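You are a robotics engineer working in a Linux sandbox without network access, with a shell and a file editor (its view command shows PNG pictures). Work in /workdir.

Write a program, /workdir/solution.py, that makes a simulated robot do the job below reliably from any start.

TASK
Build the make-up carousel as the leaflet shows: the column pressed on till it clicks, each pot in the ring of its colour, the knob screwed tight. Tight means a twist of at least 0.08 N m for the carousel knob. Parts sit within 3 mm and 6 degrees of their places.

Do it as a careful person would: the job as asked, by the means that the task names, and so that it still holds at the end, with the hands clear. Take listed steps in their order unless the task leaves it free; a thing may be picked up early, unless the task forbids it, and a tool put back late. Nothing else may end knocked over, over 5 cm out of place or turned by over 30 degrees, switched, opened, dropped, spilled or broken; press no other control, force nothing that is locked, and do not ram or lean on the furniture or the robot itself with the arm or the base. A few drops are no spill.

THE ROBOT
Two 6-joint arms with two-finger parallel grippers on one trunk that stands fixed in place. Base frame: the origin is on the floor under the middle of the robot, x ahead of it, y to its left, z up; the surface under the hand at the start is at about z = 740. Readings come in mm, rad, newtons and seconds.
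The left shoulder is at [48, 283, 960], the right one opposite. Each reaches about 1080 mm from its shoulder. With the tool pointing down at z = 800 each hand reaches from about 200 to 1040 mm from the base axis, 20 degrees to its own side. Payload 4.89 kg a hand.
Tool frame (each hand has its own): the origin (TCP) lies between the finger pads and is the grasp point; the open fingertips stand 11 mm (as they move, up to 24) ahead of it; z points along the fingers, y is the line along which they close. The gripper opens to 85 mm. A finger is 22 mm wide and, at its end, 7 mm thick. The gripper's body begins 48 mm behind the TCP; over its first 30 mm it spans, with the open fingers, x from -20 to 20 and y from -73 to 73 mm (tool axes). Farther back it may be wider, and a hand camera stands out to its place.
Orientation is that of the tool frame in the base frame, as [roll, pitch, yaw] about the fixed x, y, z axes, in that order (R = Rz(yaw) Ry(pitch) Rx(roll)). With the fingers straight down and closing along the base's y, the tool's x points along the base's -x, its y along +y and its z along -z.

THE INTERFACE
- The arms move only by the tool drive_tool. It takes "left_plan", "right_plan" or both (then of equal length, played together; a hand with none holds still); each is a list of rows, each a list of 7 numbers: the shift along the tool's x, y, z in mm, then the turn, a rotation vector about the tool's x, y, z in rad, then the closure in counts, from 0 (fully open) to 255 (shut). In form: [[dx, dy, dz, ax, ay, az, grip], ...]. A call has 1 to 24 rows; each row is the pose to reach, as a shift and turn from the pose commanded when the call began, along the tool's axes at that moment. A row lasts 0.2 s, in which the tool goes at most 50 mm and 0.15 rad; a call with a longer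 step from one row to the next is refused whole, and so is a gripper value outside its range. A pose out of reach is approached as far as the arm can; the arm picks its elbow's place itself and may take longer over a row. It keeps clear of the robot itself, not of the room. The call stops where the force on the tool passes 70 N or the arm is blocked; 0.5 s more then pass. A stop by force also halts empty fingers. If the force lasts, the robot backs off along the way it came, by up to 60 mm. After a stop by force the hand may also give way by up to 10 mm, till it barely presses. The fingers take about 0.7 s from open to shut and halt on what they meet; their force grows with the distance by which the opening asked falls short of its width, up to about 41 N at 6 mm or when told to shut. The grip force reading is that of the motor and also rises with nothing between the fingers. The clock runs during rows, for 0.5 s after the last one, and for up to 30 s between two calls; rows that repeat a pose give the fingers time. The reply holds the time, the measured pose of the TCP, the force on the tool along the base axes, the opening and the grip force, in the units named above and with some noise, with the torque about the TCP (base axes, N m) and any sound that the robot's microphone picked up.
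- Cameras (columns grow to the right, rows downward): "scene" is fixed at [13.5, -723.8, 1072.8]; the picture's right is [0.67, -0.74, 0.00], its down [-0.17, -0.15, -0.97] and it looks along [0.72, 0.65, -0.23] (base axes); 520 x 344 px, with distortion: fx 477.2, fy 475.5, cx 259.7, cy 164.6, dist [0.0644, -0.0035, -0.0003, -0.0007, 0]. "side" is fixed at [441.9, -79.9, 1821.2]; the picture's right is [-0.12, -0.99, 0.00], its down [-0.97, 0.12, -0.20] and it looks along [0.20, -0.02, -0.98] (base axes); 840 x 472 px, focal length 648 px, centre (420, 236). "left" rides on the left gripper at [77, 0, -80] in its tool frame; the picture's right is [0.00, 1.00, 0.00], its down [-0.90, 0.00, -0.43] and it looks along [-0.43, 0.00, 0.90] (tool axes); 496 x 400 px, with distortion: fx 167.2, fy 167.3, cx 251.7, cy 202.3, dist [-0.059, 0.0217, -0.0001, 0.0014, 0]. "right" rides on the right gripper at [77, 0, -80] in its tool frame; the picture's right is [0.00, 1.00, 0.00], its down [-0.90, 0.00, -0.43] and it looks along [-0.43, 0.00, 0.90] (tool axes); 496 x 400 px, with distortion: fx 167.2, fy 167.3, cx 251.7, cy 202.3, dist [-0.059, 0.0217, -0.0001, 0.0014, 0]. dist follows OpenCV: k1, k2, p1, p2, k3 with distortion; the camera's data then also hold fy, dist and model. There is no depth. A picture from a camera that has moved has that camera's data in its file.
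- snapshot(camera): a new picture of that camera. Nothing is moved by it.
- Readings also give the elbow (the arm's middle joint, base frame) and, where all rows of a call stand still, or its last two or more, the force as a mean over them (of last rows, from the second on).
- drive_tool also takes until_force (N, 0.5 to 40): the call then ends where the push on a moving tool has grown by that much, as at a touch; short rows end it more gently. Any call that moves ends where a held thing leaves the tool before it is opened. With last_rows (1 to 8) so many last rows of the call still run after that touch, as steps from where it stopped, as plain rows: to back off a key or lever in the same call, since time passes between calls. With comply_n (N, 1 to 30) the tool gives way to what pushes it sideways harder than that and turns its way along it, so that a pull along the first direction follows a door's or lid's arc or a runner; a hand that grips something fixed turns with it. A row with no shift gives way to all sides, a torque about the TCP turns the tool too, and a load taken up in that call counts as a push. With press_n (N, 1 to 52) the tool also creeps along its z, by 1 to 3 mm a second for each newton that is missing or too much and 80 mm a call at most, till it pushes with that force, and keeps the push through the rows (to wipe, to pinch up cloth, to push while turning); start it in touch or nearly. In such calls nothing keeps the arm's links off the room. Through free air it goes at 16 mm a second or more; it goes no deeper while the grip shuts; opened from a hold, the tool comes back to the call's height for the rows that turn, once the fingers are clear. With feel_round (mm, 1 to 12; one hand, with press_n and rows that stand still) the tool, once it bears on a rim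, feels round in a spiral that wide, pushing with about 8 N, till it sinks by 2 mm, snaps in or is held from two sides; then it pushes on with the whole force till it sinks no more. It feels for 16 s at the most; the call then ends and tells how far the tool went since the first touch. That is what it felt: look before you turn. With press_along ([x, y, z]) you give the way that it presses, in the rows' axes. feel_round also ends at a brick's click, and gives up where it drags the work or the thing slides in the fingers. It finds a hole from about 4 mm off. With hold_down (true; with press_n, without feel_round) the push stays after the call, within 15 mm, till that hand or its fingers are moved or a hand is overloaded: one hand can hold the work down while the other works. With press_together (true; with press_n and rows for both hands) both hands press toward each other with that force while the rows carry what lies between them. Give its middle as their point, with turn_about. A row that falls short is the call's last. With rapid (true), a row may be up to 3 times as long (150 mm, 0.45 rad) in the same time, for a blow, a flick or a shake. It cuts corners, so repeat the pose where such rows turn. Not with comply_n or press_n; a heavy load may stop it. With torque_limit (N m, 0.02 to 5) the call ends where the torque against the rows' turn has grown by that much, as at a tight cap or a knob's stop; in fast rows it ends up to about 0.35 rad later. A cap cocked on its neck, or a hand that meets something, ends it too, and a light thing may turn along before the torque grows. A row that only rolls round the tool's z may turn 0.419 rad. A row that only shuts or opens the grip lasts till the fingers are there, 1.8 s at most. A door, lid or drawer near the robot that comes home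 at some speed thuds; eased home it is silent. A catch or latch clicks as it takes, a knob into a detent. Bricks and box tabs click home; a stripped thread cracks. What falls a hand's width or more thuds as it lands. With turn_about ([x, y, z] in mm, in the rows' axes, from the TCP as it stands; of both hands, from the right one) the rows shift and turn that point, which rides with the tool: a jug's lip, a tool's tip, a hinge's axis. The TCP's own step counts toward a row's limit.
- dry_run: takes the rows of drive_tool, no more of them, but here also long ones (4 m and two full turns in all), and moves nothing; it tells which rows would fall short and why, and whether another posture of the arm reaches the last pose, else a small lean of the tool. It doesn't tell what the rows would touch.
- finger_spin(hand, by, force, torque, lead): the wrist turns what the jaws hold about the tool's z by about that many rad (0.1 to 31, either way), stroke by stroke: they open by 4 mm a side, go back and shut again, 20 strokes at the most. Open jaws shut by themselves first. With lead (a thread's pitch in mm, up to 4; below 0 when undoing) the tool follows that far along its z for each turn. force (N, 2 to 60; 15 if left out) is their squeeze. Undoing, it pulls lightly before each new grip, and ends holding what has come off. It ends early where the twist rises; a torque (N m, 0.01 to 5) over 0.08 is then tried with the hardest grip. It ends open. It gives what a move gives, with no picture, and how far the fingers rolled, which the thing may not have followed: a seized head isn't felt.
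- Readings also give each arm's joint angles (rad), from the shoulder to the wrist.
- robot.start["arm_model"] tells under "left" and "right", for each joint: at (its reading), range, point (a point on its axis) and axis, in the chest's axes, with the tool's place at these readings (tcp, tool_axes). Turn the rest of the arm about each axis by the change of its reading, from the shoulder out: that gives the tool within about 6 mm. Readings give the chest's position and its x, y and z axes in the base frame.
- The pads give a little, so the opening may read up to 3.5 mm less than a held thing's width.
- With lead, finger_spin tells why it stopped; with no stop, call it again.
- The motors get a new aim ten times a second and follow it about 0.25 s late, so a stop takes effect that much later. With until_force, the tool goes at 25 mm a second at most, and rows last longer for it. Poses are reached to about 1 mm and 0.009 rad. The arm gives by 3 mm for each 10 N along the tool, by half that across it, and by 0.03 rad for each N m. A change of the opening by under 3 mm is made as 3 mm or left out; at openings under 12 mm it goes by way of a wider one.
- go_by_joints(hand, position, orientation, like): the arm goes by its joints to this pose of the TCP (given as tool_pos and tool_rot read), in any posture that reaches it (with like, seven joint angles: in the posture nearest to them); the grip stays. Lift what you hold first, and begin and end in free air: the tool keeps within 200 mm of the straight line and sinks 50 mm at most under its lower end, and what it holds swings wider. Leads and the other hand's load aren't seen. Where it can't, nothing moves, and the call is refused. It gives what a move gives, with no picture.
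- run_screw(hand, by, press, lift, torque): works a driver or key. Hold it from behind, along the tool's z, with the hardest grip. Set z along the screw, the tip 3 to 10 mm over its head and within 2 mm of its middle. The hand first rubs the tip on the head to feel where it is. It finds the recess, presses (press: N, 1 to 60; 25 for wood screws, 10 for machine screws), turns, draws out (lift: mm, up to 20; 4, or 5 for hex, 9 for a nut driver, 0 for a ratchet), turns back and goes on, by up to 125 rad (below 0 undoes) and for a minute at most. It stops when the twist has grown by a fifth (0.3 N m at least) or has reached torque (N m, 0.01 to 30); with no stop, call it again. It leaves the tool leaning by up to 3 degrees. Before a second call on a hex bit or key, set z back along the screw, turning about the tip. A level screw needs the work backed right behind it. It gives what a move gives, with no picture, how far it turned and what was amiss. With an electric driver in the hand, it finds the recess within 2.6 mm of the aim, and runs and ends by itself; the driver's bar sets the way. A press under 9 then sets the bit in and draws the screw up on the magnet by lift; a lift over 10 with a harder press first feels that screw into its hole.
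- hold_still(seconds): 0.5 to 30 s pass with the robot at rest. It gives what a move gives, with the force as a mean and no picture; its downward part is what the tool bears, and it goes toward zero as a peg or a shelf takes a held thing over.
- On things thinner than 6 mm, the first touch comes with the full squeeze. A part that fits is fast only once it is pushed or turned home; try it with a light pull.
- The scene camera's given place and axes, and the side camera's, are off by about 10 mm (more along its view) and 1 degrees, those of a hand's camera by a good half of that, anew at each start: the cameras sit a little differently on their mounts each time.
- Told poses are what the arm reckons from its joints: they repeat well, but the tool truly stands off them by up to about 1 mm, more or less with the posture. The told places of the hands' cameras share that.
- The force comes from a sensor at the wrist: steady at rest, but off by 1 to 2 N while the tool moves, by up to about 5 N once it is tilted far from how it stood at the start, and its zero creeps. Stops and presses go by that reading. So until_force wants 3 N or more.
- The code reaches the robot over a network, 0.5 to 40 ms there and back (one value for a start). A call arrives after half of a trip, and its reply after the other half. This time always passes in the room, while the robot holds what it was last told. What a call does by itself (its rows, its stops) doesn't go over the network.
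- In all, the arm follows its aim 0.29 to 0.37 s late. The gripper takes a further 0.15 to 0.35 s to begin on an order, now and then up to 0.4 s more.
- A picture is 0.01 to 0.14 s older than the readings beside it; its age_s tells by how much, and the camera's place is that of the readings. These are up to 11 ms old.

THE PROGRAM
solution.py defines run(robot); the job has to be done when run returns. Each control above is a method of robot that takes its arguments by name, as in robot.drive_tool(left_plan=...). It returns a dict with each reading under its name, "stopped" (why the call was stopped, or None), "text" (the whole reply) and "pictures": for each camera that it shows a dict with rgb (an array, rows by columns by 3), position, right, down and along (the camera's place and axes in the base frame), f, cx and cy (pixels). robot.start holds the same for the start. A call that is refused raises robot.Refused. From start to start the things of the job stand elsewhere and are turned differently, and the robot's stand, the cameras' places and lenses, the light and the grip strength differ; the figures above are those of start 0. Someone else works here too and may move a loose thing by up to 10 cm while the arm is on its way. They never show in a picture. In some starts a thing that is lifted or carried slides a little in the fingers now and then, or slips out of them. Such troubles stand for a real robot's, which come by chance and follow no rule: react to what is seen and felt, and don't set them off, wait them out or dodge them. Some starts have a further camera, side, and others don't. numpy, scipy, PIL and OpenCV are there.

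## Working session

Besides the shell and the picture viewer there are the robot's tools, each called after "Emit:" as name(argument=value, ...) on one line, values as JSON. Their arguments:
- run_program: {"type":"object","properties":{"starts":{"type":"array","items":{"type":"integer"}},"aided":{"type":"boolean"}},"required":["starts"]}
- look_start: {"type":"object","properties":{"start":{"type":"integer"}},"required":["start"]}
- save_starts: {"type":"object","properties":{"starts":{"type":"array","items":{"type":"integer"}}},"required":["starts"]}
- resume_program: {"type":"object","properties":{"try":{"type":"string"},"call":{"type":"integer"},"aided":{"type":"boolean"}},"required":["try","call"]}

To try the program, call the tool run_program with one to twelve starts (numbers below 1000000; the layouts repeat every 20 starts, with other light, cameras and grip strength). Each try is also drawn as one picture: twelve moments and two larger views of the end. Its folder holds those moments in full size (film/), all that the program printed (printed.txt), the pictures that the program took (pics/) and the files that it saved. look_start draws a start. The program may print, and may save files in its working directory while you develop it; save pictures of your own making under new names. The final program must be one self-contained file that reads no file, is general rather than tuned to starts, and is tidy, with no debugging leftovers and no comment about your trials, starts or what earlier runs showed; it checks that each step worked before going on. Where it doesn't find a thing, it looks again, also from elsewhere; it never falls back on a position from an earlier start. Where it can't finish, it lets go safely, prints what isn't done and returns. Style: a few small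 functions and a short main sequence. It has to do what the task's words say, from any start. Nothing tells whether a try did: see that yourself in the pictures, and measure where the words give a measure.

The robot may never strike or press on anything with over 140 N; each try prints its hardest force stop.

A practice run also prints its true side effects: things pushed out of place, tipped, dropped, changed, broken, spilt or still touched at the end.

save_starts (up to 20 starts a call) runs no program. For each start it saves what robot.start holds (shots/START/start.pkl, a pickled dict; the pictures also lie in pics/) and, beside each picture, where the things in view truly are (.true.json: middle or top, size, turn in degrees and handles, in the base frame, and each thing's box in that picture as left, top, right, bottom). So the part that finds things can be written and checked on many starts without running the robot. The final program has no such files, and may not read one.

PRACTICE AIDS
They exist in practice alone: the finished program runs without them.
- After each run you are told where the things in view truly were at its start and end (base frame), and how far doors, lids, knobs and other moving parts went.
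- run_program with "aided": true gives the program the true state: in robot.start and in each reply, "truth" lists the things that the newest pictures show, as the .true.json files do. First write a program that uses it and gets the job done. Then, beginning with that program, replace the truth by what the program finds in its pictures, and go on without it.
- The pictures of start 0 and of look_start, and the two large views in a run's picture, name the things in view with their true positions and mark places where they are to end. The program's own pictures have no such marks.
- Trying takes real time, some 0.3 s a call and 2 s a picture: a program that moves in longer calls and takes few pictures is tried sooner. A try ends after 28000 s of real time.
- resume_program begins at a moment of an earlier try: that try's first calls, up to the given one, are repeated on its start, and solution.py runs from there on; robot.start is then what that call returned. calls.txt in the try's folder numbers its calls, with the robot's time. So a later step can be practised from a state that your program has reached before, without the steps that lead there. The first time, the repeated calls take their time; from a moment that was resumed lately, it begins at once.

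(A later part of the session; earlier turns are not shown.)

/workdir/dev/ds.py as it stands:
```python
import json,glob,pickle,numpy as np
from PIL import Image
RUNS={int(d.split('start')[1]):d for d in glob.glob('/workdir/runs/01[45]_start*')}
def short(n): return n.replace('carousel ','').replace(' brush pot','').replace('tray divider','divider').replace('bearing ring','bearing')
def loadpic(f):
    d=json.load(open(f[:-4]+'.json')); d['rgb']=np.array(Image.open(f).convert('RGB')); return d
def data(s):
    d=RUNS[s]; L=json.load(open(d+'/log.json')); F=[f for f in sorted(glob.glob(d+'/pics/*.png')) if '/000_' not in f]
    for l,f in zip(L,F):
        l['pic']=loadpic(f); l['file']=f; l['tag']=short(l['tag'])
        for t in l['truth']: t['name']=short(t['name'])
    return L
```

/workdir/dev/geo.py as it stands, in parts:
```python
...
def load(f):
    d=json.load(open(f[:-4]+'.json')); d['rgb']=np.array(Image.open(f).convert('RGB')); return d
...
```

View /workdir/start0/pics/000_side.png

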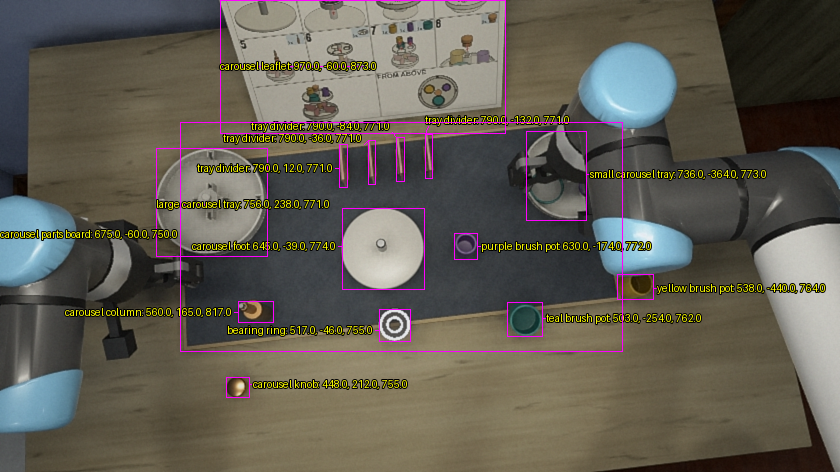

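View /workdir/start0/pics/000_scene.png

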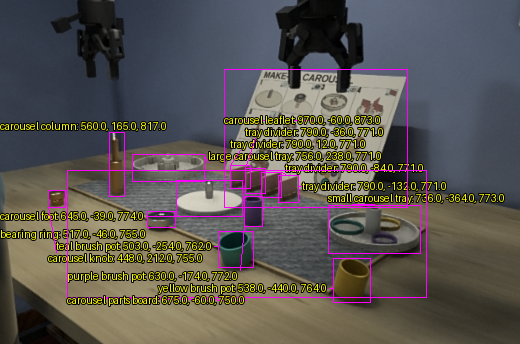

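```bash
cd /workdir; cat > dev/lay.py <<'E'
import json,glob,numpy as np
from ds import short
def layout(s):
    T={}
    for f in sorted(glob.glob(f'/workdir/shots/{s}/pics/*.true.json')):
        d=json.load(open(f)); d=d if isinstance(d,list) else d.get('things',d)
        for t in d: T[(short(t['name']),tuple(t['centre']))]=t
    return T
if __name__=='__main__':
  for s in range(20):
    T=layout(s)
    print(s,' '.join(f"{k[0][:6]}({k[1][0]:.0f},{k[1][1]:.0f},{k[1][2]:.0f}{'/'+str(t['tilt']) if t.get('tilt') else ''})" for k,t in sorted(T.items()) if k[0] not in('leaflet','divider')))
E
cd dev; python3 lay.py; ls ../runs/0*/ | head -80; cat ../runs/012_start0/printed.txt | cut -c1-250 | tail -30
```

```text
0 bearin(517,-46,755) column(560,165,817) foot(645,-39,774) knob(448,212,755) large (756,238,771) parts (675,-60,750) purple(630,-174,772) small (736,-364,773) teal(503,-254,762/15) yellow(538,-440,764/13)
1 bearin(560,90,755) column(560,165,817) foot(606,-62,774) knob(388,225,755) large (726,218,771) parts (675,-60,750) purple(661,-462,757/90) small (670,-301,773) teal(537,-245,765) yellow(475,-434,760)
2 bearin(747,-171,755) column(660,65,817) foot(630,-194,774) knob(538,170,755) large (811,170,771) parts (775,-160,750) purple(629,-376,772) small (831,-443,773) teal(670,-310,765) yellow(673,-535,765/16)
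3 bearin(546,6,755) column(560,65,817) foot(592,-174,774) knob(532,180,763) large (730,120,771) parts (675,-160,750) purple(567,-301,772) small (735,-385,773) teal(687,-531,763/15) yellow(499,-475,764/15)
4 bearin(585,84,755) column(615,160,817) foot(603,-85,774) knob(556,281,755) large (791,185,771) parts (725,-68,750) purple(571,-259,772) small (780,-294,773) teal(662,-237,765) yellow(638,-417,768)
5 bearin(552,89,755) column(550,164,817) foot(541,-79,774) knob(448,254,755) large (705,177,771) parts (670,-58,750) purple(615,-252,772) small (691,-405,773) teal(523,-223,765) yellow(505,-417,765/18)
6 bearin(501,140,755) column(497,214,817) foot(593,-89,774) knob(519,349,763) large (652,232,771) parts (623,-5,750) purple(428,-146,757/90) small (660,-307,773) teal(461,-225,762/14) yellow(481,-332,768)
7 bearin(513,16,755) column(512,91,817) foot(472,-108,774) knob(381,156,755) large (684,114,771) parts (630,-132,750) purple(591,-194,772) small (699,-376,773) teal(485,-280,765) yellow(534,-476,768)
8 bearin(515,173,755) column(510,265,817) foot(573,58,774) knob(485,453,755/180) large (643,385,771) parts (625,40,750) purple(485,-189,772) small (671,-197,773) teal(508,-75,765) yellow(405,-228,760)
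9 bearin(517,-94,755) column(560,165,817) foot(635,-60,774) knob(522,265,763) large (727,264,771) parts (675,-60,750) purple(631,-166,772) small (704,-360,773) teal(504,-223,763/15) yellow(471,-348,760)
10 bearin(678,-180,755) column(604,164,817) foot(682,-60,774) knob(578,216,763) large (758,253,771) parts (722,-59,750) purple(654,-259,772) small (813,-306,773) teal(554,-166,763/16) yellow(632,-438,764/14)
11 bearin(562,25,754/18) column(610,215,817) foot(697,-46,774) knob(513,267,755) large (782,217,771) parts (725,-10,750) purple(672,-160,772) small (783,-326,773) teal(567,-177,765) yellow(465,-290,760)
12 bearin(649,109,755) column(573,190,817) foot(615,-10,774) knob(533,307,763) large (709,293,771) parts (686,-36,750) purple(578,-267,772) small (748,-286,773) teal(549,-196,765) yellow(584,-381,768)
13 bearin(510,90,755) column(510,165,817) foot(483,-65,774) knob(484,357,755/180) large (664,234,771) parts (625,-60,750) purple(563,-292,772) small (709,-280,773) teal(520,-210,765) yellow(590,-410,768)
14 bearin(552,37,755) column(549,112,817) foot(569,-114,774) knob(550,241,763) large (708,164,771) parts (672,-108,750) purple(651,-449,772) small (741,-331,773) teal(533,-282,765) yellow(509,-385,765/17)
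15 bearin(560,140,755) column(560,215,817) foot(551,-24,774) knob(454,294,755) large (725,257,771) parts (675,-10,750) purple(570,-242,772) small (758,-291,773) teal(581,-167,765) yellow(619,-323,768)
16 bearin(622,-199,755/19) column(668,57,817) foot(744,-168,774) knob(647,110,763) large (823,106,771) purple(819,-517,772) small (846,-392,773) teal(680,-336,765) yellow(714,-423,768)
17 bearin(669,109,755) column(670,184,817) foot(686,-63,774) knob(573,348,755) large (846,224,771) parts (783,-43,750) purple(676,-274,772) small (840,-336,773) teal(614,-201,764/18) yellow(629,-352,768)
18 bearin(529,83,755) column(560,165,817) foot(576,-68,774) knob(575,270,763) large (715,175,771) parts (675,-60,750) purple(546,-294,772) small (735,-285,773) teal(592,-232,765) yellow(595,-442,760)
19 bearin(559,18,755) column(530,130,817) foot(506,-107,774) knob(494,189,763) large (693,195,771) parts (646,-95,750) purple(541,-327,772) small (693,-382,773) teal(487,-262,765) yellow(345,-404,760)
../runs/002_start0/:
calls.txt
film
film.png
pics
printed.txt
solution.py

../runs/003_start0/:
calls.txt
film
film.png
pics
printed.txt
solution.py

../runs/004_start0/:
calls.txt
film
film.png
pics
printed.txt
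solution.py

../runs/005_start0/:
calls.txt
film
film.png
pics
printed.txt
solution.py

../runs/006_start0/:
calls.txt
film
film.png
printed.txt
solution.py

../runs/007_start0/:
calls.txt
film
film.png
pics
printed.txt
solution.py

../runs/008_start0/:
calls.txt
film
film.png
pics
printed.txt
solution.py

../runs/009_start0/:
calls.txt
film
film.png
pics
printed.txt
solution.py

../runs/010_start0/:
calls.txt
film
film.png
pics
printed.txt
solution.py

../runs/011_start0/:
calls.txt
film
film.png
pics
printed.txt
solution.py

../runs/012_start0/:
grip: t=495.6 p=[645.  -39.4 975.8] rot=[3.14, 0.002, 1.145] F=[ 0.4 -0.2 -0.2] T=[0.05, 0.12, 0.0] open=31.9 gf=41.3 []
0 [0.08, -0.03, 0.02] [1.18, 2.04, -1.2] -1.539 [152.0, -73.0, -139.0, -77.0] [812.0, 950.0] []
1 [0.06, -0.09, 0.05] [1.18, 2.08, -1.16] -1.562 [150.0, -74.0, -140.0, -78.0] [812.0, 950.0] []
2 [0.01, 0.12, 0.09] [1.01, 3.01, -1.14] -1.588 [149.0, -75.0, -141.0, -79.0] [812.0, 950.0] []
3 [-0.06, 0.08, 0.08] [0.98, 3.16, -1.04] -1.613 [147.0, -76.0, -142.0, -79.0] [812.0, 950.0] []
4 [-0.02, -0.01, 0.08] [0.97, 3.15, -1.07] -1.637 [146.0, -77.0, -142.0, -79.0] [812.0, 950.0] []
5 [-0.03, 0.09, 0.1] [1.0, 3.18, -1.07] -1.663 [145.0, -78.0, -143.0, -79.0] [812.0, 950.0] []
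6 [-0.05, 0.06, 0.09] [1.04, 3.24, -1.06] -1.689 [143.0, -79.0, -144.0, -79.0] [812.0, 950.0] []
7 [0.05, 0.01, 0.08] [0.99, 3.2, -1.07] -1.709 [142.0, -79.0, -145.0, -79.0] [812.0, 950.0] []
8 [0.05, 0.04, 0.06] [0.99, 3.21, -1.03] -1.733 [140.0, -80.0, -146.0, -79.0] [812.0, 950.0] []
9 [0.01, 0.06, 0.07] [0.98, 3.23, -1.05] -1.758 [139.0, -81.0, -147.0, -79.0] [812.0, 950.0] []
10 [0.11, -0.08, 0.08] [0.97, 3.26, -1.09] -1.784 [138.0, -82.0, -148.0, -79.0] [812.0, 950.0] []
11 [0.0, -0.08, 0.08] [0.97, 3.27, -1.06] -1.808 [136.0, -83.0, -148.0, -79.0] [812.0, 950.0] []
12 [0.1, 0.06, 0.09] [0.95, 3.27, -1.06] -1.834 [135.0, -84.0, -150.0, -79.0] [812.0, 950.0] []
13 [0.0, 0.16, 0.07] [0.92, 3.29, -1.08] -1.859 [133.0, -85.0, -151.0, -79.0] [812.0, 950.0] []
14 [-0.06, 0.09, 0.06] [0.96, 3.26, -1.08] -1.883 [132.0, -86.0, -152.0, -79.0] [812.0, 950.0] []
15 [0.09, 0.06, 0.08] [1.26, 3.18, -0.79] -1.908 [130.0, -87.0, -152.0, -79.0] [812.0, 950.0] []
16 [0.06, -0.02, 0.08] [1.22, 3.09, -0.95] -1.932 [129.0, -88.0, -153.0, -79.0] [812.0, 950.0] []
17 [-0.04, 0.09, 0.08] [1.1, 3.22, -1.03] -1.96 [127.0, -89.0, -154.0, -79.0] [812.0, 950.0] []
18 [-0.11, 0.09, 0.07] [1.33, 3.16, -0.71] -1.986 [126.0, -89.0, -155.0, -79.0] [812.0, 950.0] []
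19 [-0.02, -0.03, 0.09] [1.25, 3.2, -0.87] -2.009 [125.0, -90.0, -156.0, -79.0] [812.0, 950.0] []
20 [0.05, 0.03, 0.08] [1.12, 3.19, -1.04] -2.035 [123.0, -91.0, -157.0, -79.0] [812.0, 950.0] []
21 [0.12, 0.01, 0.07] [1.12, 3.16, -1.06] -2.061 [122.0, -93.0, -158.0, -79.0] [812.0, 950.0] []
open: t=524.8 p=[645.2 -39.6 975.8] rot=[3.14, 0.003, 0.597] F=[ 0.3 -0.6  0.2] T=[0.07, 0.06, -0.01] open=50.4 gf=0.0 []
   TRUTH knob {'centre': [646.0, -40.0, 954.0], 'yaw': 122.0, 'tilt': 0, 'foot_top_z': [938.0, 969.0]}
   TRUTH column {'centre': [646.0, -40.0, 881.0], 'yaw': -92.0, 'tilt': 0, 'foot_top_z': [812.0, 950.0]}
   TRUTH large tray {'centre': [646.0, -40.0, 801.0], 'yaw': -79.0, 'tilt': 0, 'foot_top_z': [778.0, 824.0]}
```

```bash
cd /workdir; for r in 008 009 010; do echo "=== $r"; sed -n '/^def run/,$p' runs/${r}_start0/solution.py | head -70; cut -c1-330 runs/${r}_start0/printed.txt | head -50; done
```

```text
=== 008
def run(robot):
    L,Rr=Hand(robot,'left'),Hand(robot,'right')
    h=Rr
    foot=np.array([645.7,-40.5])
    h.over((736,-365),down(),900); h.setgrip(counts(45))
    h.go((736,-365,748+26+tip(28)),hold=2); h.setgrip(255); h.log('grip')
    h.go((736,-365,1020),hold=3); h.log('lift'); h.snap()
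    h.over(foot,down(),1020)
    h.go((*foot,953+26+tip(28)),hold=3); h.log('above'); h.snap()
    h.go((*foot,880+26+tip(28)),until_force=5,step=4); h.log('down')
    T=truth(robot,['small tray'])
    h.setgrip(counts(45)); h.over(foot,down(),1010); h.setgrip(0); h.snap()
    T=truth(robot,['small tray','column'])
    h.over(foot+[60,0],down(),1000); h.snap()
    h.over(foot+[-30,0],down(0.8),1000); h.snap()
    h.over((600,-400),down(),1010)
    h=L
    h.over((448,212),down(),900); h.setgrip(counts(50))
    h.go((448,212,740+14+tip(32)),hold=2); h.setgrip(255); h.log('grip')
    h.go((448,212,1020),hold=3); h.log('lift'); h.snap()
    foot=np.array([645.7,-39.7])
    h.over(foot,down(),1020)
    h.go((*foot,953+14+tip(32)),hold=3); h.log('above'); h.snap()
    h.go((*foot,930+14+tip(32)),until_force=4,step=2); h.log('down')
    T=truth(robot,['knob'])
    for i in range(3):
        h.take(robot.finger_spin(hand='left',by=12,force=20,torque=0.15,lead=2)); h.log('spin')
        T=truth(robot,['knob','column','large tray','small tray'])
grip: t=178.3 p=[ 735.7 -364.8  798. ] rot=[-3.141, 0.0, 3.14] F=[1.2 0.  0.1] T=[0.01, 0.17, -0.01] open=25.5 gf=41.2 []
lift: t=180.6 p=[ 735.4 -365.  1020. ] rot=[-3.141, 0.0, 3.141] F=[ 0.7  0.5 -1.6] T=[-0.09, 0.1, -0.01] open=25.5 gf=40.9 []
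above: t=184.6 p=[ 645.5  -40.5 1003.2] rot=[-3.141, 0.0, 3.141] F=[ 0.9 -0.6 -1. ] T=[0.09, 0.15, 0.0] open=25.5 gf=40.6 []
down: t=189.2 p=[645.8 -40.1 937. ] rot=[-3.141, 0.0, 3.141] F=[ 1.  -0.8  1.1] T=[0.08, 0.18, 0.01] open=25.5 gf=40.8 ["stopped in row 20 (right hand): the force on the tool changed by as much as was asked; the commanded pose now lies on the row's line, as far along as the tool got"]
   TRUTH small tray {'centre': [646.0, -40.0, 912.0], 'yaw': -156.0, 'tilt': 0, 'foot_top_z': [887.0, 937.0]}
   TRUTH small tray {'centre': [645.0, -40.0, 912.0], 'yaw': -157.0, 'tilt': 0, 'foot_top_z': [887.0, 937.0]}
   TRUTH column {'centre': [646.0, -40.0, 881.0], 'yaw': -90.0, 'tilt': 0, 'foot_top_z': [812.0, 950.0]}
grip: t=207.3 p=[447.6 212.7 778.1] rot=[-3.142, -0.002, -3.142] F=[ 0.1 -0.6  0.8] T=[0.07, 0.02, 0.01] open=0.0 gf=26.4 []
lift: t=209.8 p=[ 447.3  212.3 1020.1] rot=[-3.142, -0.002, -3.142] F=[ 0.6 -0.7  0.7] T=[0.1, 0.11, -0.01] open=0.0 gf=25.4 []
above: t=213.6 p=[645.7 -40.  990.6] rot=[-3.142, -0.002, -3.142] F=[ 0.3 -0.3  0.5] T=[0.04, 0.07, 0.02] open=0.0 gf=26.5 []
down: t=216.6 p=[645.4 -40.1 973.8] rot=[-3.142, -0.002, -3.142] F=[ 0.1 -0.5  1. ] T=[0.09, 0.07, 0.01] open=0.0 gf=26.7 ["stopped in row 12 (left hand): the force on the tool changed by as much as was asked; the commanded pose now lies on the row's line, as far along as the tool got"]
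   TRUTH knob {'centre': [354.0, 200.0, 755.0], 'yaw': 122.0, 'tilt': 0, 'foot_top_z': [740.0, 771.0]}
spin: t=218.7 p=[645.4 -40.1 973.8] rot=[-3.142, -0.002, -3.142] F=[ 0.7 -0.8  0.6] T=[0.13, 0.13, 0.01] open=0.0 gf=26.1 ['fingers rolled: 0.0', 'strokes: 0', 'stopped: the jaws are shut, and hold nothing']
   TRUTH knob {'centre': [354.0, 200.0, 755.0], 'yaw': 122.0, 'tilt': 0, 'foot_top_z': [740.0, 771.0]}
   TRUTH column {'centre': [646.0, -40.0, 881.0], 'yaw': -90.0, 'tilt': 0, 'foot_top_z': [812.0, 950.0]}
   TRUTH large tray {'centre': [646.0, -40.0, 801.0], 'yaw': -94.0, 'tilt': 0, 'foot_top_z': [778.0, 824.0]}
   TRUTH small tray {'centre': [645.0, -40.0, 912.0], 'yaw': -157.0, 'tilt': 0, 'foot_top_z': [887.0, 937.0]}
spin: t=220.9 p=[645.4 -40.1 973.8] rot=[-3.142, -0.002, -3.142] F=[ 0.5 -0.7  0.5] T=[0.11, 0.09, 0.01] open=0.0 gf=26.2 ['fingers rolled: 0.0', 'strokes: 0', 'stopped: the jaws are shut, and hold nothing']
   TRUTH knob {'centre': [354.0, 200.0, 755.0], 'yaw': 122.0, 'tilt': 0, 'foot_top_z': [740.0, 771.0]}
   TRUTH column {'centre': [646.0, -40.0, 881.0], 'yaw': -90.0, 'tilt': 0, 'foot_top_z': [812.0, 950.0]}
   TRUTH large tray {'centre': [646.0, -40.0, 801.0], 'yaw': -94.0, 'tilt': 0, 'foot_top_z': [778.0, 824.0]}
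   TRUTH small tray {'centre': [645.0, -40.0, 912.0], 'yaw': -157.0, 'tilt': 0, 'foot_top_z': [887.0, 937.0]}
spin: t=223.1 p=[645.4 -40.1 973.8] rot=[-3.142, -0.002, -3.142] F=[ 0.4 -0.5  0.4] T=[0.07, 0.06, 0.01] open=0.0 gf=26.0 ['fingers rolled: 0.0', 'strokes: 0', 'stopped: the jaws are shut, and hold nothing']
   TRUTH knob {'centre': [354.0, 200.0, 755.0], 'yaw': 122.0, 'tilt': 0, 'foot_top_z': [740.0, 771.0]}
   TRUTH column {'centre': [646.0, -40.0, 881.0], 'yaw': -90.0, 'tilt': 0, 'foot_top_z': [812.0, 950.0]}
   TRUTH large tray {'centre': [646.0, -40.0, 801.0], 'yaw': -94.0, 'tilt': 0, 'foot_top_z': [778.0, 824.0]}
   TRUTH small tray {'centre': [645.0, -40.0, 912.0], 'yaw': -157.0, 'tilt': 0, 'foot_top_z': [887.0, 937.0]}
=== 009
def run(robot):
    L,Rr=Hand(robot,'left'),Hand(robot,'right')
    h=L
    h.over((354,200),down(),1010); h.setgrip(counts(50)); h.go((354,200,850))
    h.go((354,200,740+14+tip(32)),hold=2); h.setgrip(255); h.log('grip')
    h.go((354,200,1020),hold=3); h.log('lift'); h.snap()
    foot=np.array([645.7,-39.7])
    h.over(foot,down(),1020)
    h.go((*foot,953+14+tip(32)),hold=3); h.log('above'); h.snap()
    h.go((*foot,930+14+tip(32)),until_force=4,step=2); h.log('down')
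    T=truth(robot,['knob'])
    for i in range(3):
        h.take(robot.finger_spin(hand='left',by=12,force=20,torque=0.15,lead=2)); h.log('spin')
        T=truth(robot,['knob','column','large tray','small tray'])
grip: t=217.1 p=[354.8 200.5 777.5] rot=[3.142, -0.002, 3.142] F=[ 0.7 -1.  -0.1] T=[0.12, 0.11, 0.01] open=31.9 gf=40.9 []
lift: t=219.5 p=[ 354.4  200.  1019.5] rot=[3.142, -0.002, 3.142] F=[ 0.   0.2 -0.7] T=[-0.03, 0.02, -0.01] open=31.9 gf=40.6 []
above: t=223.6 p=[646.  -39.9 990.5] rot=[3.142, -0.002, 3.142] F=[ 0.7 -0.1  0.2] T=[0.02, 0.12, 0.0] open=31.9 gf=40.7 []
down: t=225.3 p=[645.8 -39.2 983. ] rot=[3.14, -0.002, 3.142] F=[ 1.3 -0.9  1.1] T=[0.18, 0.14, 0.0] open=31.9 gf=40.5 ["stopped in row 6 (left hand): the force on the tool changed by as much as was asked; the commanded pose now lies on the row's line, as far along as the tool got"]
   TRUTH knob {'centre': [645.0, -40.0, 961.0], 'yaw': 122.0, 'tilt': 0, 'foot_top_z': [946.0, 977.0]}
spin: t=268.5 p=[645.8 -39.3 981.1] rot=[3.129, -0.004, 0.566] F=[-0.2 -0.7 -0.1] T=[0.1, 0.0, 0.0] open=47.6 gf=0.1 ['fingers rolled: 12.008', 'strokes: 5']
   TRUTH knob {'centre': [646.0, -40.0, 959.0], 'yaw': 154.0, 'tilt': 0, 'foot_top_z': [943.0, 974.0]}
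   TRUTH column {'centre': [646.0, -40.0, 881.0], 'yaw': -92.0, 'tilt': 0, 'foot_top_z': [812.0, 950.0]}
   TRUTH large tray {'centre': [646.0, -40.0, 801.0], 'yaw': -96.0, 'tilt': 0, 'foot_top_z': [778.0, 824.0]}
   TRUTH small tray {'centre': [646.0, -40.0, 912.0], 'yaw': -159.0, 'tilt': 0, 'foot_top_z': [887.0, 937.0]}
spin: t=320.3 p=[645.  -38.6 979.4] rot=[-3.138, 0.017, 1.134] F=[0.2 0.1 0. ] T=[-0.03, 0.03, 0.02] open=47.6 gf=0.1 ['fingers rolled: 12.008', 'strokes: 5']
   TRUTH knob {'centre': [645.0, -40.0, 956.0], 'yaw': -174.0, 'tilt': 0, 'foot_top_z': [941.0, 972.0]}
   TRUTH column {'centre': [645.0, -40.0, 881.0], 'yaw': -96.0, 'tilt': 0, 'foot_top_z': [812.0, 950.0]}
   TRUTH large tray {'centre': [645.0, -40.0, 801.0], 'yaw': -100.0, 'tilt': 0, 'foot_top_z': [778.0, 824.0]}
   TRUTH small tray {'centre': [645.0, -40.0, 912.0], 'yaw': -163.0, 'tilt': 0, 'foot_top_z': [887.0, 937.0]}
spin: t=373.6 p=[644.8 -37.1 978.8] rot=[-3.117, 0.012, 1.698] F=[ 0.5 -0.5  0. ] T=[0.06, 0.1, 0.0] open=47.6 gf=0.1 ['fingers rolled: 12.008', 'strokes: 5']
   TRUTH knob {'centre': [645.0, -40.0, 954.0], 'yaw': -142.0, 'tilt': 0, 'foot_top_z': [939.0, 970.0]}
   TRUTH column {'centre': [645.0, -40.0, 881.0], 'yaw': -97.0, 'tilt': 0, 'foot_top_z': [812.0, 950.0]}
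   TRUTH large tray {'centre': [645.0, -40.0, 801.0], 'yaw': -101.0, 'tilt': 0, 'foot_top_z': [778.0, 824.0]}
   TRUTH small tray {'centre': [645.0, -40.0, 912.0], 'yaw': -164.0, 'tilt': 0, 'foot_top_z': [887.0, 937.0]}
=== 010
def run(robot):
    L,Rr=Hand(robot,'left'),Hand(robot,'right')
    h=L
    foot=np.array([645.5,-39.5])
    h.go((*foot,939+14+tip(32)),down(-2),hold=2); h.log('centred')
    for i in range(5):
        h.take(robot.finger_spin(hand='left',by=4,force=20,torque=0.15,lead=1.25)); h.log('spin')
        T=truth(robot,['knob','column','small tray','foot'])
centred: t=375.5 p=[645.2 -39.5 976.1] rot=[3.14, -0.004, 1.138] F=[0.3 0.  0.7] T=[-0.02, 0.06, 0.0] open=47.6 gf=0.2 []
spin: t=394.0 p=[646.1 -39.9 976.1] rot=[3.138, -0.001, 0.299] F=[ 0.5 -0.1  0.3] T=[0.01, 0.09, 0.0] open=47.6 gf=0.1 ['fingers rolled: 3.997', 'strokes: 2']
   TRUTH knob {'centre': [645.0, -40.0, 954.0], 'yaw': -11.0, 'tilt': 0, 'foot_top_z': [938.0, 969.0]}
   TRUTH column {'centre': [645.0, -40.0, 881.0], 'yaw': 123.0, 'tilt': 0, 'foot_top_z': [812.0, 950.0]}
   TRUTH small tray {'centre': [645.0, -39.0, 912.0], 'yaw': 55.0, 'tilt': 0, 'foot_top_z': [887.0, 937.0]}
   TRUTH foot {'centre': [645.0, -39.0, 774.0], 'yaw': 16.0, 'tilt': 0, 'foot_top_z': [748.0, 800.0]}
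spin: t=422.3 p=[646.2 -39.4 976.2] rot=[-3.141, 0.004, 2.585] F=[-0.2  0.1 -0.1] T=[-0.03, -0.01, 0.01] open=47.6 gf=0.1 ['fingers rolled: 3.997', 'strokes: 3']
   TRUTH knob {'centre': [646.0, -40.0, 954.0], 'yaw': 120.0, 'tilt': 0, 'foot_top_z': [938.0, 969.0]}
   TRUTH column {'centre': [646.0, -40.0, 881.0], 'yaw': -106.0, 'tilt': 0, 'foot_top_z': [812.0, 950.0]}
   TRUTH small tray {'centre': [646.0, -40.0, 912.0], 'yaw': -173.0, 'tilt': 0, 'foot_top_z': [887.0, 937.0]}
   TRUTH foot {'centre': [645.0, -39.0, 774.0], 'yaw': 16.0, 'tilt': 0, 'foot_top_z': [748.0, 800.0]}
spin: t=441.8 p=[645.6 -39.2 975.5] rot=[-3.138, 0.005, 1.75] F=[-0.4  0.1  0.7] T=[-0.03, -0.04, 0.0] open=47.6 gf=0.0 ['fingers rolled: 3.997', 'strokes: 3']
   TRUTH knob {'centre': [646.0, -40.0, 954.0], 'yaw': -109.0, 'tilt': 0, 'foot_top_z': [938.0, 969.0]}
   TRUTH column {'centre': [646.0, -40.0, 881.0], 'yaw': 26.0, 'tilt': 0, 'foot_top_z': [812.0, 950.0]}
   TRUTH small tray {'centre': [646.0, -40.0, 912.0], 'yaw': -41.0, 'tilt': 0, 'foot_top_z': [887.0, 937.0]}
   TRUTH foot {'centre': [645.0, -39.0, 774.0], 'yaw': 16.0, 'tilt': 0, 'foot_top_z': [748.0, 800.0]}
spin: t=461.2 p=[645.1 -38.7 976.3] rot=[-3.14, 0.002, 0.913] F=[ 0.8  0.1 -0.3] T=[-0.05, 0.14, -0.01] open=47.6 gf=0.1 ['fingers rolled: 3.997', 'strokes: 3']
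   TRUTH knob {'centre': [645.0, -39.0, 954.0], 'yaw': 22.0, 'tilt': 0, 'foot_top_z': [938.0, 969.0]}
   TRUTH column {'centre': [645.0, -39.0, 881.0], 'yaw': 158.0, 'tilt': 0, 'foot_top_z': [812.0, 950.0]}
   TRUTH small tray {'centre': [645.0, -39.0, 912.0], 'yaw': 92.0, 'tilt': 0, 'foot_top_z': [887.0, 937.0]}
   TRUTH foot {'centre': [646.0, -39.0, 774.0], 'yaw': 16.0, 'tilt': 0, 'foot_top_z': [748.0, 800.0]}
spin: t=479.7 p=[645.4 -38.  975.9] rot=[-3.135, 0.002, 0.072] F=[0.2 0.2 0.1] T=[-0.04, 0.04, 0.0] open=47.6 gf=0.2 ['fingers rolled: 3.997', 'strokes: 2']
   TRUTH knob {'centre': [645.0, -39.0, 954.0], 'yaw': 153.0, 'tilt': 0, 'foot_top_z': [938.0, 969.0]}
   TRUTH column {'centre': [645.0, -39.0, 881.0], 'yaw': -71.0, 'tilt': 0, 'foot_top_z': [812.0, 950.0]}
   TRUTH small tray {'centre': [645.0, -39.0, 912.0], 'yaw': -137.0, 'tilt': 0, 'foot_top_z': [887.0, 937.0]}
   TRUTH foot {'centre': [645.0, -39.0, 774.0], 'yaw': 16.0, 'tilt': 0, 'foot_top_z': [748.0, 800.0]}
```

```bash
cd /workdir; for r in 003 004 005 006 007; do echo "=== $r"; sed -n '/^def run/,$p' runs/${r}_start0/solution.py | head -50; cut -c1-260 runs/${r}_start0/printed.txt | head -24; done
```

```text
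=== 003
def run(robot):
    T={}
    
    L,Rr=Hand(robot,'left'),Hand(robot,'right')
    def look(h,pt,dist,yaw=0,tilt=0):
        R=down(yaw,tilt)
        along=R@np.array([-0.43,0,0.903]); cam=np.array(pt)-along*dist
        t=time.time()
        r=h.go(cam-R@np.array([77,0,-80.]),R)
        print('go',time.time()-t,r['stopped'],list(r['pictures']),h.p)
        t=time.time()
        h.snap(); print('snap',time.time()-t,list(h.last),h.last['text'])
    look(L,(756,238,770),200)
    look(L,(756,238,770),170,0.7)
    look(L,(756,238,770),200,0,0.44)
    L.go((560,165,1000),down())
    look(L,(560,165,850),190)
    look(L,(560,165,830),210,0,-0.6)
    L.go((450,212,950),down())
    look(L,(448,212,760),140)
    look(L,(448,212,760),170,0,-0.5)
    L.go((500,400,1000),down())
    look(Rr,(736,-364,770),180)
    look(Rr,(790,-60,770),170)
    look(Rr,(790,-60,770),170,1.3)
    look(Rr,(645,-39,770),170)
    look(Rr,(517,-46,760),140)
    look(Rr,(600,-174,770),170)
    Rr.go((700,-60,950),down())
    look(Rr,(970,-60,873),250,0,-0.5)
go 1.2498083114624023 None [] [747.  237.8 870.6]
snap 0.417283296585083 ['stopped', 'text', 'taken', 'truth', 'pictures'] taken
go 1.1981418132781982 None [] [758.9 240.5 843.6]
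snap 0.38616204261779785 ['stopped', 'text', 'taken', 'truth', 'pictures'] taken
go 1.3566358089447021 None [] [790.7 238.6 865. ]
snap 0.5214028358459473 ['stopped', 'text', 'taken', 'truth', 'pictures'] taken
go 0.678170919418335 None [] [555.4 164.7 941.8]
snap 0.45773935317993164 ['stopped', 'text', 'taken', 'truth', 'pictures'] taken
go 1.0138237476348877 None [] [487.1 164.9 912.6]
snap 0.5862312316894531 ['stopped', 'text', 'taken', 'truth', 'pictures'] taken
go 1.036400556564331 None [] [465.4 212.4 806.8]
snap 0.47495293617248535 ['stopped', 'text', 'taken', 'truth', 'pictures'] taken
go 0.9331412315368652 None [] [416.  211.4 826.2]
snap 0.5410127639770508 ['stopped', 'text', 'taken', 'truth', 'pictures'] taken
go 1.1157901287078857 None [] [ 735.1 -364.3  852.3]
snap 0.4138822555541992 ['stopped', 'text', 'taken', 'truth', 'pictures'] taken
go 2.021172046661377 None [] [794.8 -60.5 843.8]
snap 0.5472254753112793 ['stopped', 'text', 'taken', 'truth', 'pictures'] taken
go 2.2752296924591064 None [] [790.5 -56.  844. ]
snap 0.44971466064453125 ['stopped', 'text', 'taken', 'truth', 'pictures'] taken
go 1.9210782051086426 None [] [648.9 -39.1 842.3]
snap 0.5375418663024902 ['stopped', 'text', 'taken', 'truth', 'pictures'] taken
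go 1.0336685180664062 None [] [533.6 -45.2 807.1]
snap 0.43268561363220215 ['stopped', 'text', 'taken', 'truth', 'pictures'] taken
=== 004
def run(robot):
    L,Rr=Hand(robot,'left'),Hand(robot,'right')
    def look(h,pt,dist,yaw=0,tilt=0,up=False):
        R=down(yaw,tilt)
        along=R@np.array([-0.43,0,0.903]); cam=np.array(pt)-along*dist
        p=cam-R@np.array([77,0,-80.])
        if up:
            h.go(h.p+[0,0,max(0,940-h.p[2])]); h.go([p[0],p[1],h.p[2]],R)
        r=h.go(p,R,hold=2)
        print('go',r['stopped'],h.p,p)
        h.snap()
    L.go((450,500,1050),down())
    for k,(yaw,tilt,d) in enumerate([(0,0,170),(0,0.44,260),(-0.8,0.2,200),(-1.57,0,170),(-2.2,0.1,220),(0,-0.4,200),(0.8,0,190),(1.57,0.3,200),(2.2,0,170)]):
        look(Rr,(645,-39,760),d,yaw,tilt,k==0)
    for k,(yaw,tilt,d) in enumerate([(0,0.44,135),(0,0,135),(0,-0.5,170),(0.75,0,135),(0.75,-0.6,180),(1.57,0.2,135)]):
        look(Rr,(756,238,775),d,yaw,tilt,k==0)
    for k,(yaw,tilt,d) in enumerate([(0,-0.7,200),(0.7,-0.8,190),(0,0,230)]):
        look(Rr,(560,165,820),d,yaw,tilt,k==0)
    for k,(yaw,tilt,d) in enumerate([(0.7,-0.8,175),(0.7,0,130)]):
        look(Rr,(448,212,760),d,yaw,tilt,k==0)
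    for k,(yaw,tilt,d) in enumerate([(0,0.44,140),(0,0,140),(0,-0.6,185),(1,0,140),(-1,-0.3,160)]):
        look(Rr,(736,-364,770),d,yaw,tilt,k==0)
    Rr.go((600,-400,1000),down())
go None [648.9 -39.4 833.2] [648.9  -39.   833.51]
go None [679.7 -39.4 915.5] [679.44155252 -39.         914.86015582]
go None [652.4 -45.9 860.7] [652.77910348 -47.00966488 860.38272171]
go None [645.1 -42.9 833.1] [645.00310567 -42.89999876 833.51      ]
go None [648.  -35.  879.8] [648.33435322 -34.41918866 879.82426238]
go None [598.  -38.8 849.4] [597.53496582 -39.         849.15397092]
go None [641.4 -42.1 851.3] [641.72547847 -42.37157363 851.57      ]
go None [644.7 -18.3 859. ] [645.01682742 -17.86870231 858.76653267]
go None [643.1 -35.7 833.7] [642.70484564 -35.84686403 833.51      ]
go None [712.   94.9 936.5] [790.9940373  238.         804.84206558]
go None [717.6 108.8 922.1] [774.95  238.    816.905]
go None [723.7 239.1 842.4] [724.18000065 238.         841.38085373]
go None [752.8 244.7 825.9] [769.86550407 250.9170545  816.905     ]
go None [721.2 206.  842.7] [721.6576532  206.00679129 842.89734467]
go None [741.7 242.4 823.7] [756.0214192  264.89749143 812.30490613]
go None [488.3 165.7 890.6] [488.30812098 165.         891.14516486]
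go None [507.  120.6 880.3] [507.25432684 120.57293238 880.42585975]
go None [538.4 165.1 947.6] [538.1  165.   947.69]
go None [406.5 176.8 814.8] [406.12299936 176.72748896 815.61591416]
go None [464.1 225.8 798. ] [464.13817015 225.5929932  797.39      ]
go None [ 771.3 -364.6  805.1] [ 770.97193791 -364.          804.84278919]
go None [ 752.7 -363.6  816.1] [ 752.8  -364.    816.42]
go None [ 684.6 -364.1  840.6] [ 684.74044366 -364.          840.40975365]
go None [ 745.4 -349.2  816.4] [ 745.07707874 -349.86328746  816.42      ]
=== 005
def run(robot):
    L,Rr=Hand(robot,'left'),Hand(robot,'right')
    for g in (30,60,90,120,150,180,210,225,240,255,0):
        L.setgrip(g); print(g,L.opening,L.r['left_grip_force'],L.r['time_s'])
    L.go((560,400,1000),down())
    Rr.over((600,-400),down())
    h=L
    foot=np.array([645,-39.])
    # bearing
    h.over((517,-46),down()); h.snap()
    h.go((517,-46,750+tip(50)),hold=2); h.log('at bearing')
    h.setgrip(255); h.log('grip'); 
    h.go((517,-46,850),hold=3); h.log('lift'); h.snap()
    h.go((*foot,850),down()); h.go((*foot,804+tip(50)+2),down(),hold=3); h.log('above'); h.snap()
    h.go((*foot,750+tip(50)),until_force=5,step=5); h.log('down')
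    h.still(); h.log('still')
    truth(robot,['bearing ring','foot'])
    h.setgrip(counts(65)); h.log('open')
    h.over(foot,down(),880); h.setgrip(0); h.snap()
    truth(robot,['bearing ring','foot'])
    # large tray
    R=down(np.radians(-4))
    h.over((756,238),R); h.setgrip(counts(50))
    h.go((756,238,748+25+tip(32)),hold=2); h.log('at tray')
    h.setgrip(255); h.log('grip')
    h.go((756,238,870),hold=3); h.log('lift'); h.snap()
    h.over((700,0),R,870); h.over(foot,R,870)
    h.go((*foot,804+25+tip(32)),hold=3); h.log('above'); h.snap()
    h.go((*foot,765+25+tip(32)),until_force=5,step=5); h.log('down')
    h.still(); h.log('still')
    truth(robot,['large tray','foot'])
    h.setgrip(counts(50)); h.log('open')
    h.over(foot,R,890); h.setgrip(0); h.snap()
    truth(robot,['large tray','foot'])
30 75.3 0.1 1.2
60 65.2 0.0 2.5
90 55.2 0.0 3.7
120 45.1 0.1 4.9
150 35.3 0.0 6.1
180 25.2 0.1 7.3
210 15.1 0.1 8.5
225 10.4 0.0 9.6
240 4.5 0.0 10.8
255 0.0 33.2 12.0
0 85.1 0.1 13.8
at bearing: t=21.9 p=[517.  -45.4 771.1] rot=[3.142, 0.0, 3.142] F=[ 0.8 -0.1 -0.8] T=[-0.01, 0.13, 0.01] open=85.1 gf=0.0 stopped=None []
grip: t=23.9 p=[516.9 -45.3 771.2] rot=[3.142, 0.0, 3.142] F=[ 0.7  0.  -0.8] T=[0.02, 0.11, 0.0] open=50.1 gf=40.9 stopped=None []
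lift: t=25.5 p=[516.7 -46.5 849.8] rot=[3.142, 0.0, 3.142] F=[ 0.1 -0.9 -0.5] T=[0.11, 0.01, 0.0] open=50.1 gf=40.4 stopped=None []
above: t=28.4 p=[644.5 -39.6 827.1] rot=[3.142, 0.0, 3.142] F=[ 0.5 -0.7 -0.5] T=[0.09, 0.08, 0.01] open=50.1 gf=40.4 stopped=None []
down: t=31.1 p=[645.4 -38.9 787. ] rot=[3.142, 0.0, 3.142] F=[0.7 0.  0.7] T=[0.0, 0.06, 0.02] open=50.1 gf=40.6 stopped=stopped in row 11 (left hand): the force on the tool changed by as much as was asked; the commanded pose now lies on the row's line, as far
still: t=32.4 p=[645.4 -38.9 787. ] rot=[3.142, 0.0, 3.142] F=[0.5 0.1 0.6] T=[-0.01, 0.07, 0.01] open=50.1 gf=40.3 stopped=None []
   TRUTH bearing ring {'centre': [645.0, -40.0, 771.0], 'yaw': -87.0, 'tilt': 0, 'foot_top_z': [764.0, 778.0]}
   TRUTH foot {'centre': [645.0, -39.0, 774.0], 'yaw': 17.0, 'tilt': 0, 'foot_top_z': [748.0, 800.0]}
open: t=33.8 p=[645.4 -39.  787. ] rot=[3.142, 0.0, 3.142] F=[ 0.1 -0.3  0.8] T=[0.03, 0.02, 0.02] open=65.2 gf=0.0 stopped=None []
   TRUTH bearing ring {'centre': [645.0, -40.0, 771.0], 'yaw': -87.0, 'tilt': 0, 'foot_top_z': [764.0, 778.0]}
   TRUTH foot {'centre': [645.0, -39.0, 774.0], 'yaw': 17.0, 'tilt': 0, 'foot_top_z': [748.0, 800.0]}
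at tray: t=43.9 p=[755.7 238.1 796.2] rot=[3.138, 0.0, 3.067] F=[ 1.  -0.6 -1. ] T=[0.08, 0.14, 0.01] open=50.1 gf=0.0 stopped=None []
grip: t=45.8 p=[755.6 238.1 796.4] rot=[3.138, 0.002, 3.067] F=[-0.8  0.2  2.3] T=[0.31, -0.04, 0.11] open=31.9 gf=40.7 stopped=None []
=== 006
def run(robot):
    L,Rr=Hand(robot,'left'),Hand(robot,'right')
    h=L
    def err(p,R,tag): print(tag,np.round(h.p-p,1),np.round(Rot.from_matrix(h.R@R.T).as_rotvec(),3),h.r['left_joint angles'])
    for p,R in (((645,-39,900),down(0.5)),((600,50,900),down(-1.2)),((700,0,880),down())):
        p=np.array(p,float)
        h.go(p,R,hold=0); err(p,R,'go')
        h.still(2); err(p,R,'still')
        h.still(5); err(p,R,'still')
        for i in range(3):
            h.go(p,R,hold=0); err(p,R,'fix')
        for i in range(3):
            h.take(robot.drive_tool(left_plan=[[0,0,4,0,0,0,0],[0,0,8,0,0,0,0]])); p=p-[0,0,8]; err(p,R,'down')
        h.take(robot.drive_tool(left_plan=[[0,0,-24,0,0,0,0]])); p=p+[0,0,24]; err(p,R,'up')
        for d in (0.3,0.3,0.3,-0.3,-0.3,-0.3,-0.3):
            h.take(robot.drive_tool(left_plan=[[0,d,0,0,0,0,0]])); p=p+d*R[:,1]; err(p,R,f'side {d}')
go [ 0.1  0.2 -0.2] [-0.     0.002  0.001] [0.483, 0.684, 0.0, 1.274, 1.957, 1.569, 0.984]
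still [ 0.1  0.1 -0.2] [-0.002  0.001 -0.   ] [0.483, 0.682, 0.0, 1.274, 1.958, 1.569, 0.983]
still [ 0.1  0.1 -0.2] [-0.002  0.001 -0.   ] [0.483, 0.682, 0.0, 1.274, 1.958, 1.569, 0.983]
fix [ 0.1  0.1 -0.2] [-0.002  0.001 -0.   ] [0.483, 0.682, 0.0, 1.274, 1.958, 1.569, 0.983]
fix [ 0.1  0.1 -0.3] [-0.002  0.001 -0.   ] [0.483, 0.682, 0.0, 1.274, 1.958, 1.569, 0.983]
fix [0.3 0.1 1. ] [-0.002  0.001 -0.   ] [0.483, 0.682, 0.0, 1.272, 1.957, 1.569, 0.983]
down [0.2 0.  0.3] [-0.002  0.001 -0.   ] [0.483, 0.689, 0.0, 1.283, 1.972, 1.569, 0.983]
down [0.1 0.  0.8] [-0.002  0.001 -0.   ] [0.483, 0.698, 0.0, 1.292, 1.99, 1.569, 0.983]
down [ 0.2 -0.2  0.6] [-0.002  0.001 -0.   ] [0.483, 0.707, 0.0, 1.299, 2.005, 1.569, 0.984]
up [0.1 0.1 0.3] [ 0.     0.003 -0.   ] [0.483, 0.684, 0.0, 1.271, 1.953, 1.571, 0.984]
side 0.3 [ 0.1 -0.5  0.5] [ 0.003  0.003 -0.   ] [0.485, 0.686, 0.0, 1.267, 1.95, 1.573, 0.984]
side 0.3 [ 0.3 -0.7  0.5] [ 0.003  0.003 -0.   ] [0.485, 0.686, 0.0, 1.267, 1.95, 1.573, 0.984]
side 0.3 [-0.1 -0.4  0.7] [ 0.003  0.003 -0.   ] [0.483, 0.682, 0.0, 1.272, 1.951, 1.573, 0.984]
side -0.3 [-0.2 -0.2  0.6] [ 0.003  0.003 -0.   ] [0.485, 0.682, 0.0, 1.272, 1.951, 1.573, 0.984]
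side -0.3 [ 0.3 -0.5  0.5] [ 0.003  0.003 -0.   ] [0.485, 0.686, 0.0, 1.267, 1.95, 1.573, 0.984]
side -0.3 [ 0.2 -0.2  0.7] [ 0.003  0.003 -0.   ] [0.485, 0.686, 0.0, 1.267, 1.95, 1.573, 0.984]
side -0.3 [0.1 0.1 0.6] [ 0.003  0.003 -0.   ] [0.485, 0.686, 0.0, 1.267, 1.95, 1.573, 0.984]
go [ 0.2 -0.3  0.8] [ 0.002 -0.006 -0.001] [0.396, 0.487, 0.0, 1.599, 2.091, 1.576, -0.805]
still [ 0.  -0.5 -0.2] [ 0.004 -0.005  0.001] [0.398, 0.489, 0.0, 1.599, 2.091, 1.576, -0.801]
still [ 0.  -0.4 -0.2] [ 0.004 -0.005  0.001] [0.398, 0.489, 0.0, 1.599, 2.091, 1.576, -0.801]
fix [ 0.  -0.4 -0.2] [-0.002  0.001  0.001] [0.394, 0.49, 0.0, 1.597, 2.086, 1.569, -0.805]
fix [0.2 1.1 0.8] [-0.002  0.001  0.001] [0.393, 0.487, 0.0, 1.599, 2.086, 1.569, -0.806]
fix [ 0.1 -0.5 -0.1] [-0.002  0.001  0.001] [0.394, 0.49, 0.0, 1.597, 2.086, 1.569, -0.805]
down [ 0.3 -0.4  0.1] [-0.002  0.001  0.001] [0.394, 0.499, 0.0, 1.604, 2.103, 1.569, -0.805]
=== 007
def run(robot):
    L,Rr=Hand(robot,'left'),Hand(robot,'right')
    h=L
    foot=np.array([645,-39.])
    for i,(y,a) in enumerate(((12,-4),(-36,86),(-84,176),(-132,-94))):
        h.over((790,y),down(),880); 
        if i==0: h.setgrip(0); h.snap()
        h.setgrip(counts(25))
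        h.go((790,y,794-18+tip(4)),hold=2)
        h.setgrip(255); h.log('grip')
        h.go((790,y,890),hold=3); h.log('lift'); h.snap()
        T=truth(robot)
        y0=T['large tray'][0]['yaw']+90; a=np.radians(a+y0+4)
        yaw=(a+np.pi/2)%np.pi-np.pi/2
        q=foot+53*np.array([np.cos(a),np.sin(a)])
        h.over(q,down(yaw),890)
        h.go((*q,802+4+28+tip(4)),hold=3); h.log('above'); h.snap()
        h.go((*q,775+28+tip(4)),until_force=4,step=3); h.log('down')
        h.setgrip(counts(20))
        h.over(q,down(yaw),890)
        truth(robot,['large tray','tray divider'])
    h.setgrip(0); h.snap()
    # column
    h.over((560,165),down(),960); h.setgrip(counts(45))
    h.go((560,165,748+76+tip(14)),hold=2); h.setgrip(255); h.log('grip')
    h.go((560,165,950),hold=3); h.log('lift'); h.snap()
    h.over(foot,down(),950)
    h.go((*foot,828+76+tip(14)),hold=3); h.log('above'); h.snap()
    h.go((*foot,808+76+tip(14)),until_force=4,step=3); h.log('down')
    truth(robot,['column'])
    for f in (10,20,30,40,50):
        h.still(10,press_n=f); h.log(f'press {f}'); h.sync()
        truth(robot,['column'])
        if 'click' in h.r['text']: break
    print(list(h.r))
    h.setgrip(counts(45)); h.log('open')
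    h.over(foot,down(),1010); h.setgrip(0); h.snap()
    truth(robot,['column','large tray','foot'])
    h.over((560,400),down(),1010)
grip: t=66.6 p=[790.3  12.1 799.7] rot=[-3.138, -0.005, 3.141] F=[ 0.1  0.  -0.7] T=[0.0, 0.03, 0.02] open=3.9 gf=36.9 []
lift: t=68.2 p=[790.7  11.3 889.9] rot=[-3.138, -0.005, 3.141] F=[ 1.  -0.2  0.2] T=[0.03, 0.15, -0.01] open=3.9 gf=36.5 []
above: t=71.1 p=[698.3 -42.5 857.9] rot=[-3.136, -0.004, 3.073] F=[ 0.4 -0.4 -0.1] T=[0.06, 0.04, 0.01] open=3.9 gf=37.0 []
down: t=74.0 p=[698.6 -42.8 833.8] rot=[-3.136, -0.004, 3.073] F=[ 1.  -0.5  0.6] T=[0.07, 0.13, 0.01] open=3.9 gf=36.8 ["stopped in row 11 (left hand): the force on the tool changed by as much as was asked; the commanded pose now lies on the row's line, as fa
   TRUTH large tray {'centre': [645.0, -39.0, 801.0], 'yaw': -94.0, 'tilt': 0, 'foot_top_z': [778.0, 824.0]}
   TRUTH tray divider {'centre': [698.0, -43.0, 805.0], 'yaw': -4.0, 'tilt': 0, 'foot_top_z': [782.0, 828.0]}
   TRUTH tray divider {'centre': [790.0, -36.0, 771.0], 'yaw': 0.0, 'tilt': 0, 'foot_top_z': [748.0, 794.0]}
   TRUTH tray divider {'centre': [790.0, -84.0, 771.0], 'yaw': 0.0, 'tilt': 0, 'foot_top_z': [748.0, 794.0]}
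   TRUTH tray divider {'centre': [790.0, -132.0, 771.0], 'yaw': 0.0, 'tilt': 0, 'foot_top_z': [748.0, 794.0]}
grip: t=82.9 p=[790.5 -35.7 800.2] rot=[-3.138, -0.006, -3.142] F=[0.7 0.2 0.6] T=[0.0, 0.12, 0.02] open=3.9 gf=36.5 []
lift: t=84.5 p=[790.9 -36.6 889.7] rot=[-3.138, -0.006, -3.142] F=[ 0.  -0.2  0. ] T=[0.02, 0.0, 0.0] open=3.9 gf=36.2 []
above: t=89.1 p=[648.8  13.7 858.3] rot=[3.14, -0.003, -1.642] F=[1.1 0.1 0.1] T=[-0.02, 0.17, 0.03] open=3.9 gf=36.6 []
down: t=91.9 p=[648.7  13.7 834.1] rot=[3.14, -0.003, -1.642] F=[0.3 0.2 1. ] T=[-0.04, 0.03, 0.01] open=3.9 gf=36.8 ["stopped in row 11 (left hand): the force on the tool changed by as much as was asked; the commanded pose now lies on the row's line, as far a
   TRUTH large tray {'centre': [645.0, -39.0, 801.0], 'yaw': -94.0, 'tilt': 0, 'foot_top_z': [778.0, 824.0]}
   TRUTH tray divider {'centre': [698.0, -43.0, 805.0], 'yaw': -4.0, 'tilt': 0, 'foot_top_z': [782.0, 828.0]}
   TRUTH tray divider {'centre': [648.0, 13.0, 805.0], 'yaw': 86.0, 'tilt': 0, 'foot_top_z': [782.0, 828.0]}
   TRUTH tray divider {'centre': [790.0, -84.0, 771.0], 'yaw': 0.0, 'tilt': 0, 'foot_top_z': [748.0, 794.0]}
   TRUTH tray divider {'centre': [790.0, -132.0, 771.0], 'yaw': 0.0, 'tilt': 0, 'foot_top_z': [748.0, 794.0]}
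grip: t=102.2 p=[790.6 -83.9 800.1] rot=[-3.138, -0.002, -3.142] F=[0.  1.4 0.5] T=[0.16, -0.02, 0.0] open=3.9 gf=36.8 []
lift: t=103.8 p=[789.8 -84.5 889.7] rot=[-3.14, -0.003, 3.142] F=[0.5 0.1 0.1] T=[-0.01, 0.09, 0.01] open=3.9 gf=36.8 []
above: t=107.2 p=[592.6 -35.5 858.5] rot=[3.14, -0.004, 3.074] F=[ 0.8 -0.7 -0.5] T=[0.09, 0.13, 0.02] open=3.9 gf=37.1 []
down: t=109.9 p=[592.2 -35.2 834.2] rot=[3.14, -0.004, 3.074] F=[ 0.7 -0.3  0.6] T=[0.02, 0.07, 0.0] open=3.9 gf=37.2 ["stopped in row 11 (left hand): the force on the tool changed by as much as was asked; the commanded pose now lies on the row's line, as far 
   TRUTH large tray {'centre': [645.0, -39.0, 801.0], 'yaw': -94.0, 'tilt': 0, 'foot_top_z': [778.0, 824.0]}
   TRUTH tray divider {'centre': [698.0, -43.0, 805.0], 'yaw': -4.0, 'tilt': 0, 'foot_top_z': [782.0, 828.0]}
```

```bash
cd /workdir; ls runs/003_start0/pics | tail -4; python3 -c "
from PIL import Image
import glob
f=sorted(glob.glob('runs/003_start0/pics/*.png'))[-1]
im=Image.open(f); print(f,im.size); im.crop((90,30,420,290)).resize((1320,1040),Image.LANCZOS).save('v.png')"
```

```text
034_right.json
034_right.png
038_right.json
038_right.png
runs/003_start0/pics/038_right.png (496, 400)
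```

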